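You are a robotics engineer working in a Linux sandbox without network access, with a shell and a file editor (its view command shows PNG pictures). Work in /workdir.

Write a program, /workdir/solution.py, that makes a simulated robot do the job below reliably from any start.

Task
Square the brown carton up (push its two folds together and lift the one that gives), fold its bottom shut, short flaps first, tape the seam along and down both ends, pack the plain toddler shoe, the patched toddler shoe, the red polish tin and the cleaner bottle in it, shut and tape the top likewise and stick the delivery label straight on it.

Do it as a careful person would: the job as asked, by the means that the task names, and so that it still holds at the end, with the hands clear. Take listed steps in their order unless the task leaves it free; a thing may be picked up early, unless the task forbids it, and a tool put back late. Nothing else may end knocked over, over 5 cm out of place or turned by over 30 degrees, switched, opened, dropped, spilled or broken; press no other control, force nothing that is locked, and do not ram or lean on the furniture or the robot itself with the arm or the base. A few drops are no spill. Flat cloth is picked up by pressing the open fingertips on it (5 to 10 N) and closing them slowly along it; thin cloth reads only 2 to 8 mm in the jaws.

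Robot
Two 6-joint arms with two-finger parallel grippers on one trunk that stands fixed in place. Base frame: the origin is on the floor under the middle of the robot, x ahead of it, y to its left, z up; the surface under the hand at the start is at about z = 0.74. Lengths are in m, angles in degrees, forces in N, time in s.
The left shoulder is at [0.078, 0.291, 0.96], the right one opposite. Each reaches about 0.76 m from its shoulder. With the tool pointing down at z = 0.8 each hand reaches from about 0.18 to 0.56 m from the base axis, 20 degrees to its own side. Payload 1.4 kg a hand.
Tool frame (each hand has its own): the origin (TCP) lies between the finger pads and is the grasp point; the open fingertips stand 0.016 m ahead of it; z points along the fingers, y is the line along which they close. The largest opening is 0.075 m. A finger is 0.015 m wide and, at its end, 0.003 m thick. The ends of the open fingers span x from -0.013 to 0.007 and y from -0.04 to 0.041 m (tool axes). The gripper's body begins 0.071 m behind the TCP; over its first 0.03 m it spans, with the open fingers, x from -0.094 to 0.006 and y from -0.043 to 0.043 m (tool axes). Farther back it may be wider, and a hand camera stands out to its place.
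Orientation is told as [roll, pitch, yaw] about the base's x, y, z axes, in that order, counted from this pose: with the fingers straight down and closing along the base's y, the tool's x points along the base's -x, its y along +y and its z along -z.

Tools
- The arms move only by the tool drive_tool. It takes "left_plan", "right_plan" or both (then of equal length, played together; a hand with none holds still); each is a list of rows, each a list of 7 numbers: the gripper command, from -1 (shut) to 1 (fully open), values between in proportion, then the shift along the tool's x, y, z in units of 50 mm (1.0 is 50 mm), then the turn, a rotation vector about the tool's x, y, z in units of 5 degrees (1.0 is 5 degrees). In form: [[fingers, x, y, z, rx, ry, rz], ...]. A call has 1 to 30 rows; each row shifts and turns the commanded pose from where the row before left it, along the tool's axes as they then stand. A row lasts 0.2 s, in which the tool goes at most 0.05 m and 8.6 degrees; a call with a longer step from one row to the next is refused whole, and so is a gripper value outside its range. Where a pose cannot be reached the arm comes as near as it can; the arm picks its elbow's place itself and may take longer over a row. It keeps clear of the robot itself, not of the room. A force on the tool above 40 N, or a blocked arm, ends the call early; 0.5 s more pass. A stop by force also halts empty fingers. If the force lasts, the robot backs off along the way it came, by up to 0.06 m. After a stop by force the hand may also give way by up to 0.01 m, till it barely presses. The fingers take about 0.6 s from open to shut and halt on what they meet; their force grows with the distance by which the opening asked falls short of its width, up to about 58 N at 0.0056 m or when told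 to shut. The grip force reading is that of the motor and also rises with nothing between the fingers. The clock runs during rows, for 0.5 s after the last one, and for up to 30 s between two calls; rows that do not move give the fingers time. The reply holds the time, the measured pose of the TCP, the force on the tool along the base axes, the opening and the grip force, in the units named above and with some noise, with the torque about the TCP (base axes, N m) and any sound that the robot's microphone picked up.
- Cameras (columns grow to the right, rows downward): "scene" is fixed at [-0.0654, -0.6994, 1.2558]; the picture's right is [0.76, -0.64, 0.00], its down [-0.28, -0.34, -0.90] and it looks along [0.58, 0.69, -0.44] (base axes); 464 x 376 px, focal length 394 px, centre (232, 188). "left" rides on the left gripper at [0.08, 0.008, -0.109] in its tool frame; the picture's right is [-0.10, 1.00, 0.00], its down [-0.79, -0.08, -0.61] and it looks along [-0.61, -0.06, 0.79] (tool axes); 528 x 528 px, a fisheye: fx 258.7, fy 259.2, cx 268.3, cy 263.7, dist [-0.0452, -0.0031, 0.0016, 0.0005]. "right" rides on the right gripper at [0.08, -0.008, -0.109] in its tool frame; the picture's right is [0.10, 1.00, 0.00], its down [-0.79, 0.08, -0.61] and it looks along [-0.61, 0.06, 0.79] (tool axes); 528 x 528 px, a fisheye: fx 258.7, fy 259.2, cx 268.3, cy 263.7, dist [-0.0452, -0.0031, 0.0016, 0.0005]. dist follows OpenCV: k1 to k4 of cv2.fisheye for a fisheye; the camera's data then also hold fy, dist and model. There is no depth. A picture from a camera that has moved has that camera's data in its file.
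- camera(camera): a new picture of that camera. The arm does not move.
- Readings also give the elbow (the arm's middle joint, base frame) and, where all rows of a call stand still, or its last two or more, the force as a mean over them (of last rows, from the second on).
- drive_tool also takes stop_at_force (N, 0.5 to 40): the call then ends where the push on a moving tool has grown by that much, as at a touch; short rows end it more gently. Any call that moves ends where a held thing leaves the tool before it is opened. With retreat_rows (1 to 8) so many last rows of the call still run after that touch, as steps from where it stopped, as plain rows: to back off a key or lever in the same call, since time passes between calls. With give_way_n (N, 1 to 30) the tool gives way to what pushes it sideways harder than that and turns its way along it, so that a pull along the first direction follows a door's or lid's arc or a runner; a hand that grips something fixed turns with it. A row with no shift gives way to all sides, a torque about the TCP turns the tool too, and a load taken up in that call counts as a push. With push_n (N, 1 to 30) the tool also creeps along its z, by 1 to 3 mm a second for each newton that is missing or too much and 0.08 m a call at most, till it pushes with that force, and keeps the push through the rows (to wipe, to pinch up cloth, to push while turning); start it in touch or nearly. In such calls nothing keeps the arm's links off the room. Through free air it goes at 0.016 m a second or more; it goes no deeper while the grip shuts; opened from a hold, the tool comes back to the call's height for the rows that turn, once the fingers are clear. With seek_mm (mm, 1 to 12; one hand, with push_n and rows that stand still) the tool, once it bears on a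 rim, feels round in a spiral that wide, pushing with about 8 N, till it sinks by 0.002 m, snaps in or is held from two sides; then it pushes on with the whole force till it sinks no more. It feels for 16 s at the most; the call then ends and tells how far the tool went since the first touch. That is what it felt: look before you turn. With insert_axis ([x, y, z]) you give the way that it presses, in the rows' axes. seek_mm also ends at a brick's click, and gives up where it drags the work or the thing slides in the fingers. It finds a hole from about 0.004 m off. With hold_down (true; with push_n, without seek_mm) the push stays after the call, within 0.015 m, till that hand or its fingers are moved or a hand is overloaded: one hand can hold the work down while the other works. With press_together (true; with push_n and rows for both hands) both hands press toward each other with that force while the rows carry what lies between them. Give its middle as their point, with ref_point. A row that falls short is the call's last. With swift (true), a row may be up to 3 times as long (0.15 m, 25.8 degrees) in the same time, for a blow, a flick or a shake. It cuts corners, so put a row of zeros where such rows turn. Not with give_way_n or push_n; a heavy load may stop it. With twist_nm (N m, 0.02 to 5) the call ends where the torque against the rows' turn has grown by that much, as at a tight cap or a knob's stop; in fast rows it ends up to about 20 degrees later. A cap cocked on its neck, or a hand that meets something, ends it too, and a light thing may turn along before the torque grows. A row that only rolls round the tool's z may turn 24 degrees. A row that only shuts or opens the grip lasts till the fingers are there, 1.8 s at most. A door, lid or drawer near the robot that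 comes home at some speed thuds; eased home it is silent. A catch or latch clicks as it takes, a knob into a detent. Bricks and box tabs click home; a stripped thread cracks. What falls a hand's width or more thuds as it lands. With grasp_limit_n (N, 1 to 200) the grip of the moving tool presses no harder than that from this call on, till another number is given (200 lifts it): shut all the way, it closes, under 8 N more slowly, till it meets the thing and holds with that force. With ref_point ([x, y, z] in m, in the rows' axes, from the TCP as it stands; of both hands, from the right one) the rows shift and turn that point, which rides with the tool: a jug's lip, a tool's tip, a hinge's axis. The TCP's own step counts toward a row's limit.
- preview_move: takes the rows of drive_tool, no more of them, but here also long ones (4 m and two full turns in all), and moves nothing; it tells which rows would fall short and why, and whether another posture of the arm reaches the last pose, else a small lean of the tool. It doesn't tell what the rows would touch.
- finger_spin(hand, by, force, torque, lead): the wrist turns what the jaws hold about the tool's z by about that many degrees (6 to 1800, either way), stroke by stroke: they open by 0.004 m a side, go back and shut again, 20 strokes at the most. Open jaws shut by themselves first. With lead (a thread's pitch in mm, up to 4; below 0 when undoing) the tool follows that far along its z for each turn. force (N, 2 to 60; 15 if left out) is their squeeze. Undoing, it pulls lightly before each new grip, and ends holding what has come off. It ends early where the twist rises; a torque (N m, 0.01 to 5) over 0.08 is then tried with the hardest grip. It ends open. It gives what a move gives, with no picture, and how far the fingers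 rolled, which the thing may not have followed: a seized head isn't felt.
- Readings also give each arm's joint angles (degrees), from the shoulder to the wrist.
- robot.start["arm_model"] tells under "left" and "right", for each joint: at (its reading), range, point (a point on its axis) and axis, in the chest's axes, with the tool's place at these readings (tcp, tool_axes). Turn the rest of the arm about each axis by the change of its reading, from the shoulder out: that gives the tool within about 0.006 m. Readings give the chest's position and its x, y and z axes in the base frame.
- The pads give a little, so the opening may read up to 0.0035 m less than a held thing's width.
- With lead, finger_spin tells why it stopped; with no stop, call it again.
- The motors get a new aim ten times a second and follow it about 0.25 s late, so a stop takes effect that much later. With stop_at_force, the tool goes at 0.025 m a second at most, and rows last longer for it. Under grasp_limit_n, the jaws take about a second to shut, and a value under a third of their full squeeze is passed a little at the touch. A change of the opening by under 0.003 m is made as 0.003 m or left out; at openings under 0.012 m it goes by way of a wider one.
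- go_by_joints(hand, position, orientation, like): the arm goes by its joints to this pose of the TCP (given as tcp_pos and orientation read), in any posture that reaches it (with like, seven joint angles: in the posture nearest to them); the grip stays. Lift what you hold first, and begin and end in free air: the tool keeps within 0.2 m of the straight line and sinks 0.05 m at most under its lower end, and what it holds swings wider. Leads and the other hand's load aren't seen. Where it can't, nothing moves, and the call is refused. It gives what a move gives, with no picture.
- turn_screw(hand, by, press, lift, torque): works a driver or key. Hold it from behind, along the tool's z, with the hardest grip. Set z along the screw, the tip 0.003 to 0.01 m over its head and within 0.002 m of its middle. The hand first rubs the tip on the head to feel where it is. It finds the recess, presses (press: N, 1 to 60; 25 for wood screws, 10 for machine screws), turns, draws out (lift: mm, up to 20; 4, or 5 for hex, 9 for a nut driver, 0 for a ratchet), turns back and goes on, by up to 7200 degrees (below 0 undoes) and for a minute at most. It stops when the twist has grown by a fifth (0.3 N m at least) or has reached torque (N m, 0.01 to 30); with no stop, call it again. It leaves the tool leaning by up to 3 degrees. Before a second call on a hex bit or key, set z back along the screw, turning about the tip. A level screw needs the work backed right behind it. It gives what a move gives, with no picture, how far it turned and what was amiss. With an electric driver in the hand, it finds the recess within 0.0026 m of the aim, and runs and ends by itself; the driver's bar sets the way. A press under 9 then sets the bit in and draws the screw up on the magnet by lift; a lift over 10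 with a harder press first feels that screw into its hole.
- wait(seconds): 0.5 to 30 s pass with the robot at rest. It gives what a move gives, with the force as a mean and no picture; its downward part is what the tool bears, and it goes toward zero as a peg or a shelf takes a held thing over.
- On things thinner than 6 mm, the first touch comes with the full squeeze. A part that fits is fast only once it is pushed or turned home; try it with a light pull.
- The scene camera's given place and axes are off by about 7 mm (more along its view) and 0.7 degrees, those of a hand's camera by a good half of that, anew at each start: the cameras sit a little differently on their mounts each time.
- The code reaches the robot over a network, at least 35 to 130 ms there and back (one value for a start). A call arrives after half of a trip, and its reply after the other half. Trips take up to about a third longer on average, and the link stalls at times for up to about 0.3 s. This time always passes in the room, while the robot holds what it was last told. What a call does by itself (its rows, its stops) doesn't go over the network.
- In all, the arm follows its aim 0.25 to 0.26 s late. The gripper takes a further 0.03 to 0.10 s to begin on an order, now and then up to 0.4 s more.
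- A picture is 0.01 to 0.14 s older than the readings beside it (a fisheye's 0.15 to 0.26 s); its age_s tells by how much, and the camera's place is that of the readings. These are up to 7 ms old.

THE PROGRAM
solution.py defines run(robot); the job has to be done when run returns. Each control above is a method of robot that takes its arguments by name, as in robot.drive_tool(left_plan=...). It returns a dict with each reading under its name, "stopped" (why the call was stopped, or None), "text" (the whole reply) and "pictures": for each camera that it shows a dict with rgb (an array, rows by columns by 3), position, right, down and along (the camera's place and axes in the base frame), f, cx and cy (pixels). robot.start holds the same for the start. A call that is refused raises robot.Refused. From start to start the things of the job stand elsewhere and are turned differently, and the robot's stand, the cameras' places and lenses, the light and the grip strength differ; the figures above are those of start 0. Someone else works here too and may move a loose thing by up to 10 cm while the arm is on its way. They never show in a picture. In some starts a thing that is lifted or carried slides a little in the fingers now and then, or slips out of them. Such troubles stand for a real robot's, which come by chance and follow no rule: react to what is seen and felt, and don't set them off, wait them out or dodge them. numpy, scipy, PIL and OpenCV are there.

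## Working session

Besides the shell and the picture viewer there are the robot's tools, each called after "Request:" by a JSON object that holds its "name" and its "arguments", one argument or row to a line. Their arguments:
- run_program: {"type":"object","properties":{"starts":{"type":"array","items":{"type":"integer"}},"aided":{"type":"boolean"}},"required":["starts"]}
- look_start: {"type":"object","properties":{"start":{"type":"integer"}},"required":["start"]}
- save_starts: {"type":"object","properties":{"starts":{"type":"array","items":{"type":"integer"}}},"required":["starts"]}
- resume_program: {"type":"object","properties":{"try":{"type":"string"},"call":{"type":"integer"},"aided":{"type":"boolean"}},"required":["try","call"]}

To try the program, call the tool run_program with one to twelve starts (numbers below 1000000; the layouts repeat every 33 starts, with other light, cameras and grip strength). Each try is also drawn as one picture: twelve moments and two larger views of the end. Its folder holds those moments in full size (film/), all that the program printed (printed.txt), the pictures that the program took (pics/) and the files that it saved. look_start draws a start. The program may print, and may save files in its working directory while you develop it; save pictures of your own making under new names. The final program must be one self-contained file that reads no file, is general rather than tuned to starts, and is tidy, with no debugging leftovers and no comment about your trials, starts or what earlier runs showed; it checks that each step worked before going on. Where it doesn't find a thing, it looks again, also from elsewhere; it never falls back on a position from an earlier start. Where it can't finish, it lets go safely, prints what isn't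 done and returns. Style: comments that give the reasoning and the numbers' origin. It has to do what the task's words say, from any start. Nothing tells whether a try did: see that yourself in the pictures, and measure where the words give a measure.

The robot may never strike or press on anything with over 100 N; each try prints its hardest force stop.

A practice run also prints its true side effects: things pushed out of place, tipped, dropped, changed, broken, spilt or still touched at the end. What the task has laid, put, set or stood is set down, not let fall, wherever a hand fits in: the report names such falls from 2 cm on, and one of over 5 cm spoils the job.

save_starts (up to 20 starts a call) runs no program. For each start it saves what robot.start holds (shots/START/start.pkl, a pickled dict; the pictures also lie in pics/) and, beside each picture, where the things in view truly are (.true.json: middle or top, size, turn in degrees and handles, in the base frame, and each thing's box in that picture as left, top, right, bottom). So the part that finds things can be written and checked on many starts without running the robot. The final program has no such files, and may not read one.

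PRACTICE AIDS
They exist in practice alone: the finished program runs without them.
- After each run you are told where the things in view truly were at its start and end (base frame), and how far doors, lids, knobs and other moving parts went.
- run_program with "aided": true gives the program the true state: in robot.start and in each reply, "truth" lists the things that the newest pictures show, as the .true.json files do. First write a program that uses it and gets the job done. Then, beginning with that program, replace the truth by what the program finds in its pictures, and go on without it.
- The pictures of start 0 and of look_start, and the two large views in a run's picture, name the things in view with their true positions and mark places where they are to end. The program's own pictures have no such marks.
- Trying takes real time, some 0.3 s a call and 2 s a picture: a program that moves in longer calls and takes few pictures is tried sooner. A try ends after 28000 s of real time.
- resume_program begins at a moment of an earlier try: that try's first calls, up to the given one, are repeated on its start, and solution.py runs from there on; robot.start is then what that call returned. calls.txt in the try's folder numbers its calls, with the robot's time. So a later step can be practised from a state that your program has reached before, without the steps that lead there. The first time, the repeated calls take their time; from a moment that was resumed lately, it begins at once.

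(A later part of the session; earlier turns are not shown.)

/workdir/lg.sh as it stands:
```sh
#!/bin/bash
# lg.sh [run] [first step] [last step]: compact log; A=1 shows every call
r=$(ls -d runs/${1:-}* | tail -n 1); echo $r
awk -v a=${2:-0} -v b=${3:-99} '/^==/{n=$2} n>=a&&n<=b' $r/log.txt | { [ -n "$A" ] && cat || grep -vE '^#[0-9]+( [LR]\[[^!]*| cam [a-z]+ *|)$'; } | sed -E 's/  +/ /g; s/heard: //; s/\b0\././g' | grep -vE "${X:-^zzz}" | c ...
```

```bash
cd /workdir && ./lg.sh 112 | grep -v "cam right\|cam scene" | cut -c1-150
```

```text
runs/112_start9
 best reach the left fold 0 1
 best reach the left fold 0 1
== 9 fold the long bottom flaps call 247 t430 cpu0
 search gun .317 -.680 45 off -9 3 1 q0.78 
 search gun .320 -.679 45 off -6 4 1 q0.87 
 MOVED carton leaflet [8. 4. .] tilt 0
 carton .423 -.113 132 off -11 8 1 shear 0 q0.96
TRUTH natural ([.761, -.365, .769], 121.0, 0)
 search gun .748 -.358 120 off -13 7 -1 q0.87 
 best draw the gun near [-.12 -.09 . ] 1
 best reach the gun .84
 MOVED red tape gun [-106. -78. 3.] tilt 9
 search gun .652 -.428 127 off -10 9 2 q0.72 
 search gun .651 -.432 124 off -11 5 -1 q0.77 
 best carry the gun .58
 search gun .651 -.429 124 off -11 8 -1 q0.91 
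 MOVED red tape gun [-11. 1. 35.] tilt 2
TRUTH recovered ([.322, -.688, .769], 44.0, 0)
 search gun .314 -.684 45 off -8 4 1 q0.74 
 search gun .318 -.681 45 off -4 7 1 q0.88 
 carton .423 -.113 132 off -11 8 1 shear 0 q1.00
TRUTH natural ([.866, -.539, .874], 131.0, 90)
 search gun .904 -.528 140 q0.06 [ .1 . -1. ]
 search gun .878 -.555 130 q0.62 [ .4 -.9 . ]
 best topple the gun [-.766 -.6428 . ] 1.01
TROUBLE no way is found to reach the gun | best < stroke < push_gun_over < right_gun < put_gun_aside
 carton .423 -.113 132 off -11 8 1 shear 0 q0.99
 search gun .915 -.433 179 off 49 106 48 tilt 90 q0.52 [ .4 -.9 . ]
 best topple the gun [-.0109 -.9999 . ] 1.07
 best reach the gun .29
 MOVED red tape gun [ 9. -34. .] tilt 90
 search gun .907 -.544 120 off 22 20 -21 tilt 90 q0.38 
 search gun .900 -.580 139 q0.40 [ .4 -.9 . ]
 search gun .900 -.580 139 q0.40 [ .4 -.9 . ]
 search gun .900 -.580 139 q0.40 [ .4 -.9 . ]
 search gun .900 -.580 139 q0.40 [ .4 -.9 . ]
 search gun .915 -.528 160 off 30 36 19 tilt 90 q0.69 [ .4 -.9 . ]
 best topple the gun [ .342 .9397 -. ] 1.04
TROUBLE no way is found to reach the gun | best < stroke < push_gun_over < right_gun < put_gun_aside
 carton .423 -.113 132 off -11 8 1 shear 0 q1.01
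TRUTH recovered ([.885, -.564, .873], 141.0, 90)
 search gun .902 -.541 118 off 17 23 -23 tilt 90 q0.40 
 search gun .401 .111 248 q0.33 [ .4 -.9 . ]
 search gun .914 -.558 150 q0.63 [ .4 -.9 . ]
TROUBLE the right hand cannot reach [ .864 -.578 .827] | travel < take < drop
 carton .424 -.113 130 off -10 8 -1 shear 0 q0.99
 search gun .909 -.552 150 off 24 12 9 tilt 90 q1.07 [ .4 -.9 . ]
TROUBLE the right hand cannot reach [ .859 -.572 .827] | travel < take < drop
 carton .424 -.113 131 off -10 8 -0 shear 0 q0.99
TRUTH natural ([.885, -.564, .873], 141.0, 90)
 best topple the gun [ .5 .866 -. ] 1.04
TROUBLE no way is found to reach the gun | best < stroke < push_gun_over < right_gun < put_gun_aside
 carton .424 -.113 131 off -10 8 0 shear 0 q0.99
 search gun .911 -.552 150 off 26 12 9 tilt 90 q1.00 [ .4 -.9 . ]
 best topple the gun [ .5 .866 -. ] 1.04
TROUBLE no way is found to reach the gun | best < stroke < push_gun_over < right_gun < put_gun_aside
 carton .424 -.113 131 off -10 8 -0 shear 0 q0.99
TRUTH recovered ([.885, -.564, .873], 141.0, 90)
 search gun .908 -.552 150 off 23 12 9 tilt 90 q1.00 [ .4 -.9 . ]
TROUBLE the right hand cannot reach [ .858 -.572 .827] | travel < take < drop
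 carton .424 -.112 132 off -10 9 1 shear 0 q0.99
 search gun .906 -.552 150 off 21 12 9 tilt 90 q1.06 [ .4 -.9 . ]
TROUBLE the right hand cannot reach [ .856 -.572 .827] | travel < take < drop
 carton .422 -.114 131 off -12 7 -0 shear 0 q0.99
TRUTH natural ([.885, -.564, .873], 141.0, 90)
 best topple the gun [ .5 .866 -. ] 1.04
TROUBLE no way is found to reach the gun | best < stroke < push_gun_over < right_gun < put_gun_aside
 carton .424 -.113 131 off -10 8 0 shear 0 q0.97
 search gun .913 -.553 150 off 28 11 9 tilt 90 q1.01 [ .4 -.9 . ]
 best topple the gun [ .5 .866 -. ] 1.03
TROUBLE no way is found to reach the gun | best < stroke < push_gun_over < right_gun < put_gun_aside
 carton .423 -.113 131 off -11 8 -0 shear 0 q0.99
TRUTH recovered ([.885, -.564, .873], 141.0, 90)
```

```bash
cd /workdir && ls && wc -l fin/* && cat go.py && cat dryall.sh && ls st
```

```text
__pycache__
ba0.py
ba1.py
ba2.py
build.sh
ctx.sh
dev
dry.py
dryall.sh
dumptrue.py
ed.py
exp_pack.py
fin
fin_107
fitk.py
go.py
kept.py
last.sh
lay.py
lg.sh
mont.py
o1.py
o10.py
o11.py
o12.py
o13.py
o14.py
o15.py
o16.py
o17.py
o18.py
o19.py
o2.py
o20.py
o21.py
o3.py
o4.py
o5.py
o6.py
o7.py
o8.py
o9.py
off.py
pics
probe
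reach.py
runs
shape.py
shots
show.py
solution.py
src
st
start0
sum.sh
surv.py
sv.py
t1.py
t2.py
t3.py
t_body.py
t_body2.py
t_body3.py
t_cal.py
t_fall.py
t_find.py
t_fit.py
t_gun.py
t_k.py
t_k2.py
t_k3.py
t_lab.py
t_model.py
t_rec.py
t_state.py
t_tin.py
t_true.py
t_x.py
v
vlib.py
zoom.py
   206 fin/a_kin.py
    29 fin/b_cam.py
    57 fin/c_shape.py
   241 fin/d_rig.py
    96 fin/e_calib.py
   284 fin/f_see.py
   258 fin/g_scene.py
   260 fin/h_goods.py
   440 fin/i_carton.py
   331 fin/j_seal.py
   103 fin/k_job.py
  2305 total
# go.py [run call] [until=N] [halt=0] [dry=0] [end=file]: build the development program, and dry-run it when it resumes
import sys,glob,pickle,subprocess
opt=dict(a.split('=') for a in sys.argv[1:] if '=' in a); pos=[a for a in sys.argv[1:] if '=' not in a]; R=None
if pos:
    run=sorted(glob.glob('runs/'+pos[0]+'*'))[0]; S=pickle.load(open(run+'/states.pkl','rb'))
    R=[v for v in S.values() if v[1]==int(pos[1])][int(opt.get('nth',0))]; print(run,'call',R[0])
src=''.join(open(f).read() for f in sorted(glob.glob('fin/[a-z]_*.py')))+open('dev/spy.py').read()
if 'end' in opt: src+=open(opt['end']).read()
src+='UNTIL = %s\nHALT = %s\nRESUME = %r\n'%(opt.get('until',-1),opt.get('halt',1),R)
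open('solution.py','w').write(src); compile(src,'solution.py','exec')
if R and opt.get('dry','1')=='1': subprocess.run('python3 dry.py',shell=True)
#!/bin/bash
cd /workdir; ls ${@:-st/*.pkl} | xargs -P2 -n1 python3 dry.py | sort -n | cut -c1-230
0.pkl
1.pkl
10.pkl
11.pkl
12.pkl
13.pkl
14.pkl
15.pkl
16.pkl
17.pkl
18.pkl
19.pkl
2.pkl
21.pkl
3.pkl
31.pkl
4.pkl
5.pkl
6.pkl
7.pkl
8.pkl
9.pkl
```

```bash
cd /workdir && python3 go.py halt=0 && time ./dryall.sh
```

```text
0 dry to step 28 18s over 23r:9.3 near {} 
1 dry to step 28 16s over 23r:5.6 near {} 
2 dry to step 28 17s over 23r:8.6 near {} 
3 dry to step 28 18s over 4r:2.4 23r:6.2 near {} 
4 dry to step 28 21s over 4r:1.4 23r:5.7 near {} 
5 dry to step 23 23s over 23r:12.1 near {} 23:TROUBLE the right hand cannot reach [0.249 0.085 0.879] | _command < command < move < roll < tape
6 dry to step 28 20s over 23r:6.1 near {} 
7 dry to step 28 26s over 23r:6.1 near {} 
8 dry to step 28 21s over 23r:4.3 near {} 
9 dry to step 28 21s over 4r:0.3 23r:7.9 near {} 
10 dry to step 28 17s over 23r:4.4 near {} 
11 dry to step 28 17s over 23r:4.5 near {} 16:carry the tin  0.4
12 dry to step 28 19s over 23r:11.3 near {} 
13 dry to step 28 18s over 23r:6.8 near {} 
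14 dry to step 28 15s over 4r:0.3 23r:5.4 near {} 
15 dry to step 28 18s over 23r:10.3 near {} 
16 dry to step 28 14s over 23r:7.3 near {} 
17 dry to step 23 13s over 23r:11.9 near {} 23:TROUBLE the right hand cannot reach [0.248 0.086 0.876] | _command < command < move < roll < tape
18 dry to step 28 15s over 23r:8.8 near {} 
19 dry to step 28 27s over 23r:8.1 near {} 
21 dry to step 28 15s over 23r:7.4 near {} 
31 dry to step 28 17s over 23r:9.5 near {} 
real	3m34.920s
user	6m36.819s
sys	0m1.315s
```

```bash
cd /workdir && cat fin/f_see.py
```

```text
def table_tint(pictures):
    return np.median(np.vstack([tints(picture)[is_teal(picture)] for picture in pictures]), axis=0)


def sort_colours(picture, table, arms):
    """Gives the picture its map of colours, told from the table's own tint; the robot's arms count as none.

    From the table's tint, greys lie at (0.33, 0), card at (0.52, -0.28), red at (1.2, -0.05) and the
    bottle's cap at (-0.3, -0.55); the limits lie between these.
    """
    u, v = np.moveaxis(tints(picture) - table, -1, 0)
    light = cv2.GaussianBlur(picture.rgb[..., 1].astype(np.float32), (0, 0), 0.7)
    hidden = np.zeros(u.shape, np.uint8)
    away = np.linalg.norm(arms[:, :3] - picture.pose.p, axis=1)
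    ahead = (picture.pose.local(arms[:, :3])[:, 2] > 0.2 * away) & (away > 2 * arms[:, 3])
    for at, size in zip(picture.pixels(arms[ahead, :3]), (arms[ahead, 3] + 0.005) / away[ahead] * picture.f[0]):
        cv2.circle(hidden, tuple(at.astype(int).tolist()), int(1.1 * size), 1, -1)
    lit = picture.rgb.max(axis=-1) > 20
    teal = lit & (u < 0.17) & (abs(v + 0.02) < 0.13)
    red = lit & (u > 0.65) & (v > 0.06 - 0.3 * u)
    brown = lit & (u > 0.36) & (v < -0.17) & ~red
    green = lit & (u < 0.12) & (v < -0.22)
    bare = np.median(light[teal]) if teal.any() else 100
    grey = (abs(u - 0.33) < 0.14) & (abs(v) < 0.17)
    white = grey & (light > 1.35 * bare) & (hidden == 0)
    dark = (light < 1.1 * bare) & (light > 8) & (hidden == 0)
    # Scuffed paint lies on the line from the table's tint toward (0.33, -0.1).
    paint = ndimage.binary_opening(lit & (u < 0.25) & (abs(v + 0.3 * np.maximum(u, 0)) < 0.06) & (hidden == 0), np.ones((3, 3)))
    picture.colours = {"teal": teal, "paint": paint, "red": red, "brown": brown, "green": green, "white": white, "paper": white,
                       "grey": lit & grey, "dark": dark, "rest": lit & ~red, "shown": (hidden == 0) & (light > 8)}


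# The room's walls are brown and white, too: these colours tell of the carton and the label only where the table is behind.
ONLY_OVER_TABLE = {"brown", "paper", "grey"}


class View:
    """One place of a picture as a pinhole camera would see it, so that straight edges are straight."""

    HALF = 110  # pixels

    def __init__(self, picture, centre, radius, table):
        ray = centre - picture.pose.p
        self.picture, self.pose = picture, Pose(picture.pose.p, tool_axes(ray, picture.pose.r[:, 0]))
        self.f = self.HALF / math.tan(math.asin(min(radius / np.linalg.norm(ray), 0.88)))
        across = (np.arange(2 * self.HALF + 1) - self.HALF) / self.f
        x, y = np.meshgrid(across, across)
        rays = np.stack([x, y, np.ones_like(x)], axis=-1) @ self.pose.r.T
        self.at = picture.pixels(self.pose.p + rays).astype(np.float32)
        self.over_table = table(self.pose.p + rays * (TABLE_Z - self.pose.p[2]) / np.minimum(rays[..., 2:], -1e-3))
        self.maps = {}

    def worth(self, weights):
        """What each pixel tells for a part whose colours count by these weights."""
        if weights not in self.maps:
            self.maps[weights] = sum(weight * (self.over_table if name in ONLY_OVER_TABLE else 1) * cv2.remap(
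                self.picture.colours[name].astype(np.float32), self.at[..., 0], self.at[..., 1], cv2.INTER_LINEAR)
                for name, weight in weights).astype(np.float32)
        return self.maps[weights]

    def outline(self, solids):
        mask = np.zeros(self.at.shape[:2], np.uint8)
        for corners in solids:
            q = self.pose.local(corners)
            at = np.clip(q[:, :2] / np.maximum(q[:, 2:], 0.01) * self.f + self.HALF, -3000, 3000)
            cv2.fillConvexPoly(mask, cv2.convexHull(np.round(16 * at).astype(np.int32)), 1, shift=4)
        return mask

    def score(self, parts, hiding=False):
        """With `hiding`, the first part is the whole outline, and of the others the nearer ones hide the farther."""
        total, covered = 0.0, np.uint8(0)
        if hiding:
            parts = sorted(parts[1:], key=lambda part: np.linalg.norm(part[0][0].mean(axis=0) - self.pose.p))
        for solids, weights in parts:
            mask = self.outline(solids) & ~covered
            covered = covered | mask if hiding else covered
            total += cv2.mean(self.worth(weights), mask)[0] * cv2.countNonZero(mask)
        return total


def climb(score, start, steps, halvings):
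    """Compass search: it copes with a score that counts whole pixels."""
    x, best, steps = np.array(start, float), score(start), np.array(steps, float)
    for _ in range(halvings):
        for _ in range(12):
            before = x
            for move in np.diag(steps)[steps > 0]:
                for sign in (1, -1):
                    value = score(x + sign * move)
                    if value > best:
                        x, best = x + sign * move, value
                        break
            if before is x:
                break
            value = score(2 * x - before)
            if value > best:
                x, best = 2 * x - before, value
        steps /= 2
    return x, best


def cuboid(xs, ys, zs):
    return np.array(list(itertools.product(xs, ys, zs)), float)


def drum(x, y, radius, zs):
    return np.array([(x + radius * cs(a)[0], y + radius * cs(a)[1], z) for a in range(0, 360, 20) for z in zs])


def mirrored(points):
    return np.array([(x, side * y, z) for x, y, z in points for side in (1, -1)])


def level(x, y, turn):
    return Pose((x, y, TABLE_Z), rot_z(turn))


def counts(**weights):
    return tuple(weights.items())


# A thing, in its own frame (on the table, under its middle); all sizes were measured in the pictures.
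# looks: parts, each a list of convex solids and the weights that the colours count by inside their outline.
# spot: the colour, place and size of the patch by which it is first spotted; turns: those to try; sure: the least
# agreement. bulk: boxes round it, each its middle and half its size. lie: its frame's pose when it has fallen over.
Thing = collections.namedtuple("Thing", "looks spot turns sure bulk lie hiding", defaults=(Pose((0, 0, 0)), False))
SHOE = Thing([([mirrored([(-0.072, 0.008, 0.003), (-0.058, 0.021, 0.003), (0.025, 0.0275, 0.003), (0.055, 0.024, 0.003),
                          (0.072, 0.009, 0.005), (0.06, 0.014, 0.018), (0.025, 0.018, 0.026), (-0.005, 0.006, 0.04),
                          (-0.055, 0.017, 0.039), (-0.068, 0.006, 0.042)])], counts(red=1, teal=-1)),
              # The opening, which is not red, tells the heel from the toe.
              ([mirrored([(-0.06, 0.005, 0.039), (-0.048, 0.012, 0.037), (-0.025, 0.012, 0.035)])], counts(red=-2))],
             ("red", (0, 0, 0.025), 0.06), range(0, 360, 45), 0.36, [((0, 0, 0.021), (0.072, 0.028, 0.021))])
TIN = Thing([([drum(0, 0, 0.029, (0, 0.024))], counts(red=2, teal=-1)), ([drum(0, 0, 0.04, (0, 0.024))], counts(red=-1))],
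            ("red", (0, 0, 0.02), 0.05), (0,), 0.5, [((0, 0, 0.012), (0.029, 0.029, 0.012))])
BOTTLE = Thing([([drum(0, 0, 0.019, (0, 0.058))], counts(white=0.3, green=0.3, teal=-0.6)),
                ([drum(0, 0, 0.012, (0.072, 0.089))], counts(green=2, teal=-1))],
               ("green", (0, 0, 0.082), 0.025), (0,), 0.3, [((0, 0, 0.0445), (0.019, 0.019, 0.0445))])
# The label lies on its feeder with its free end (-x) toward the robot.
FEEDER_TOP = 0.075
LABEL = Thing([([cuboid((-0.057, 0.057), (-0.038, 0.038), (FEEDER_TOP,))], counts(paper=1.6, dark=-0.7)),
               ([cuboid((-0.07, 0.072), (-0.053, 0.053), (FEEDER_TOP,))], counts(paper=-0.6))],
              ("white", (0.027, 0, FEEDER_TOP), 0.09), (-40, 0, 40), 0.4, [((0.027, 0, 0.037), (0.06, 0.06, 0.037))])
# The tape gun lies on its steel plate; its frame is under the handle, with x toward the nose.
ROLL = vec(0.125, 0.026, 0.029)
HANDLE, HUB = cuboid((-0.0595, 0.07), (-0.011, 0.011), (0.012, 0.046)), drum(*ROLL[:2], 0.038, (0.056,))
ROLLS = [drum(*ROLL[:2], 0.055, (0.006, 0.054)), drum(0.235, -0.035, 0.0125, (0.004, 0.054))]
PLATE = np.array([(0.05, -0.019, 0), (0.05, 0.036, 0), (0.155, 0.036, 0), (0.232, -0.03, 0), (0.23, -0.042, 0)])
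GUN = Thing([([HANDLE, HUB], counts(red=1, teal=-1)), (ROLLS, counts(teal=-1))], ("red", (0.125, 0.026, 0.05), 0.06), range(-60, 121, 30), 0.55,
            [((0.005, 0, 0.029), (0.065, 0.012, 0.018)), (ROLL, (0.05, 0.055, 0.029)), ((0.21, -0.025, 0.029), (0.038, 0.023, 0.029))])
# The flat carton, with x along its walls to the robot's right. Its bottom flaps face the robot.
FLAT = Thing([([cuboid((-0.206, 0.206), (-0.1405, 0.1405), (0, 0.008))], counts(brown=1, teal=-1))],
             ("brown", (0, 0, 0.005), 0.25), (-120, -90, -60), 0.6, [((0, 0, 0.007), (0.207, 0.141, 0.007))])
THINGS = {"gun": GUN, "carton": FLAT, "label": LABEL, "plain shoe": SHOE, "patched shoe": SHOE, "tin": TIN, "bottle": BOTTLE}
GOODS = ("plain shoe", "patched shoe", "tin", "bottle")


def fallen(thing, roll, pitch, height):
    """The thing rolled and pitched about the point 29 mm over its origin, which comes to lie at a height."""
    lie = Pose(height * UP, rot(vec(0, 1, 0), -pitch) @ rot(vec(1, 0, 0), roll)) @ Pose(-0.029 * UP)
    return thing._replace(turns=range(0, 360, 30), lie=lie)


def only(colour):
    return counts(**{"teal": -1, "red": -1, "brown": -1, "grey": -1, colour: 1})


# How things may lie after a fall. The gun: on its plate, the other way up, or on either edge.
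GUN_PARTS = [([HANDLE], only("red")), ([HUB], only("red")), ([HUB - 0.052 * UP], only("red")), (ROLLS[:1], only("brown")),
             (ROLLS[1:], counts(dark=1, teal=-2)), ([PLATE], only("grey"))]
ANY_GUN = GUN._replace(looks=[([HANDLE, PLATE, *ROLLS], only("brown")), *GUN_PARTS], spot=("red", (0, 0, 0.029), 0.04), sure=0.5, hiding=True)
FALLEN = {"gun": [fallen(ANY_GUN, *lie) for lie in ((0, 0, 0.029), (180, 4, 0.021), (90, 7, 0.018), (-90, 21, 0.032))],
          "bottle": [BOTTLE, fallen(BOTTLE, 0, 90, 0.019)]}


def placed_looks(looks, pose):
    return [([pose.at(solid) for solid in solids], weights) for solids, weights in looks]


def bulk_blocks(thing, pose):
    return [(pose @ Pose(middle), np.array(half)) for middle, half in thing.bulk]


def bulk_balls(thing, pose):
    return np.vstack([block_balls(*block) for block in bulk_blocks(thing, pose)])


# The squared carton: creases 240 by 170 mm apart, walls 111 mm high, long flaps 85 and short ones 79 mm, board 4 mm.
# Its frame lies amid the walls, with x along the long walls (to the robot's left) and y toward the robot.
LONG, SHORT, WALL, FLAP = 0.12, 0.085, 0.0555, 0.085
OUTSIDE = vec(0.124, 0.089)
OPEN, HALF_SHUT, SHUT = "open", "short flaps in", "shut"


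class Carton:
    """The squared carton: where it is, whether it lies on a long wall, and how its two ends are."""

    def __init__(self, place, lying, lower, upper, shear=None):
        if shear is None:  # the shut bottom holds the walls 2 degrees off square
            shear = -2.0 if lower == SHUT else 2.0 if upper == SHUT else 0.0
        self.place, self.lying, self.lower, self.upper, self.shear = np.array(place, float), lying, lower, upper, shear
        self.below, self.above = (WALL + (0.0025 if end == SHUT else FLAP + 0.001) for end in (lower, upper))

    def frame(self):
        """On the table under the walls' middle."""
        return level(*self.place)

    def walls(self):
        """The walls' frame. When it lies, its upper end faces the robot."""
        if self.lying:
            return self.frame() @ Pose((0, 0, 0.004 + SHORT * cs(self.shear)[0]), rot(vec(1, 0, 0), -90))
        return self.frame() @ Pose((0, 0, self.below))

    def height(self):
        return self.below + self.above

    def block(self):
        half = vec(OUTSIDE[0] + abs(SHORT * cs(self.shear)[1]), OUTSIDE[1], self.height() / 2)
        return self.walls() @ Pose((0, 0, (self.above - self.below) / 2)), half

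    def looks(self):
        def plate(xs, ys, zs):
            corners = cuboid(xs, ys, zs)
            return corners + np.outer(corners[:, 1], (-cs(self.shear)[1], cs(self.shear)[0] - 1, 0))
        x, y = OUTSIDE
        ends = [-self.below + 0.006 * (self.lower == OPEN), self.above - 0.006 if self.upper == OPEN else WALL]
        solids = [plate((0.001 - LONG, LONG - 0.001), (side * y, side * SHORT), (-self.below, self.above)) for side in (1, -1)]
        solids += [plate((side * x, side * LONG), (0.002 - SHORT, SHORT - 0.002), ends) for side in (1, -1)]
        solids += [plate((-LONG, LONG), (-y, y), (z,)) for z, end in ((-self.below, self.lower), (self.above, self.upper)) if end == SHUT]
        if self.upper == HALF_SHUT:
            solids += [plate((side * x, side * 0.043), (-SHORT, SHORT), (WALL,)) for side in (1, -1)]
        # Card that shows round the outline counts against it.
        round_it = plate((-x - 0.03, x + 0.03), (-y - 0.03, y + 0.03), (-self.below - 0.03, self.above + 0.03))
        return placed_looks([(solids, counts(brown=2, teal=-1, white=-1)), ([round_it], counts(brown=-1))], self.walls())

    def at(self, x):
        """The same carton at other numbers: its place, and its shear if there is a fourth."""
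        return Carton(x[:3], self.lying, self.lower, self.upper, *x[3:])


def fit(pictures, model, guess, steps, table, leeway=0.03, most=3, halvings=6, hiding=False):
    """Moves a model till it covers its colours best, in the pictures that show the place best.

    Returns its numbers and how well they agree: 1 where all of its outline has the right colour.
    """
    corners = np.vstack(model(guess)[0][0])
    centre = (corners.min(axis=0) + corners.max(axis=0)) / 2
    radius = max(np.linalg.norm(solid - centre, axis=1).max() for solids, _ in model(guess) for solid in solids) + leeway

    def shows(picture):
        at = picture.pixels(np.vstack([corners, centre]))
        inside = np.linalg.norm(at - picture.c, axis=1) < 250
        column, row = np.clip(at.astype(int), 0, np.array(picture.rgb.shape[:2]) - 1).T
        ray = centre - picture.pose.p
        return np.mean(inside & picture.colours["shown"][row, column]) ** 2 * -ray[2] / (ray @ ray)

    views = [View(picture, centre, radius, table) for picture in sorted(pictures, key=shows)[-most:] if shows(picture) > 0.1]
    if not views:
        return np.array(guess, float), 0.0
    areas = []  # what can't be told does not count against the model, up to half of it
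    for view in views:
        solids, weights = model(guess)[0]
        mask, told = view.outline(solids), view.worth(counts(shown=1)) * (view.over_table if ONLY_OVER_TABLE & dict(weights).keys() else 1)
        areas.append(max(cv2.countNonZero(mask), 1) * max(0.5, cv2.mean(told, mask)[0]))

    def score(x):
        parts = model(x)
        return np.mean([view.score(parts, hiding) / area for view, area in zip(views, areas)])

    return climb(score, guess, steps, halvings)


def spots(pictures, colour, height, size):
    """Places where most pictures show a patch of a colour at this height, the likeliest first."""
    grid = table_grid(0.005) + height * UP
    votes, seen = 0.0, 0.5
    for picture in pictures:
        near = np.linalg.norm(grid - picture.pose.p, axis=-1) < 0.65
        shown = near * picture.sample(picture.colours["shown"].astype(np.float32), grid)
        votes, seen = votes + shown * picture.sample(picture.colours[colour].astype(np.float32), grid), seen + shown
    share = ndimage.gaussian_filter(votes / seen, size / 0.015) - ndimage.gaussian_filter(votes / seen, size / 0.006)
    peaks = (share == ndimage.maximum_filter(share, int(size / 0.005) | 1)) & (share > 0.05)
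    return grid[peaks][np.argsort(-share[peaks])]
```

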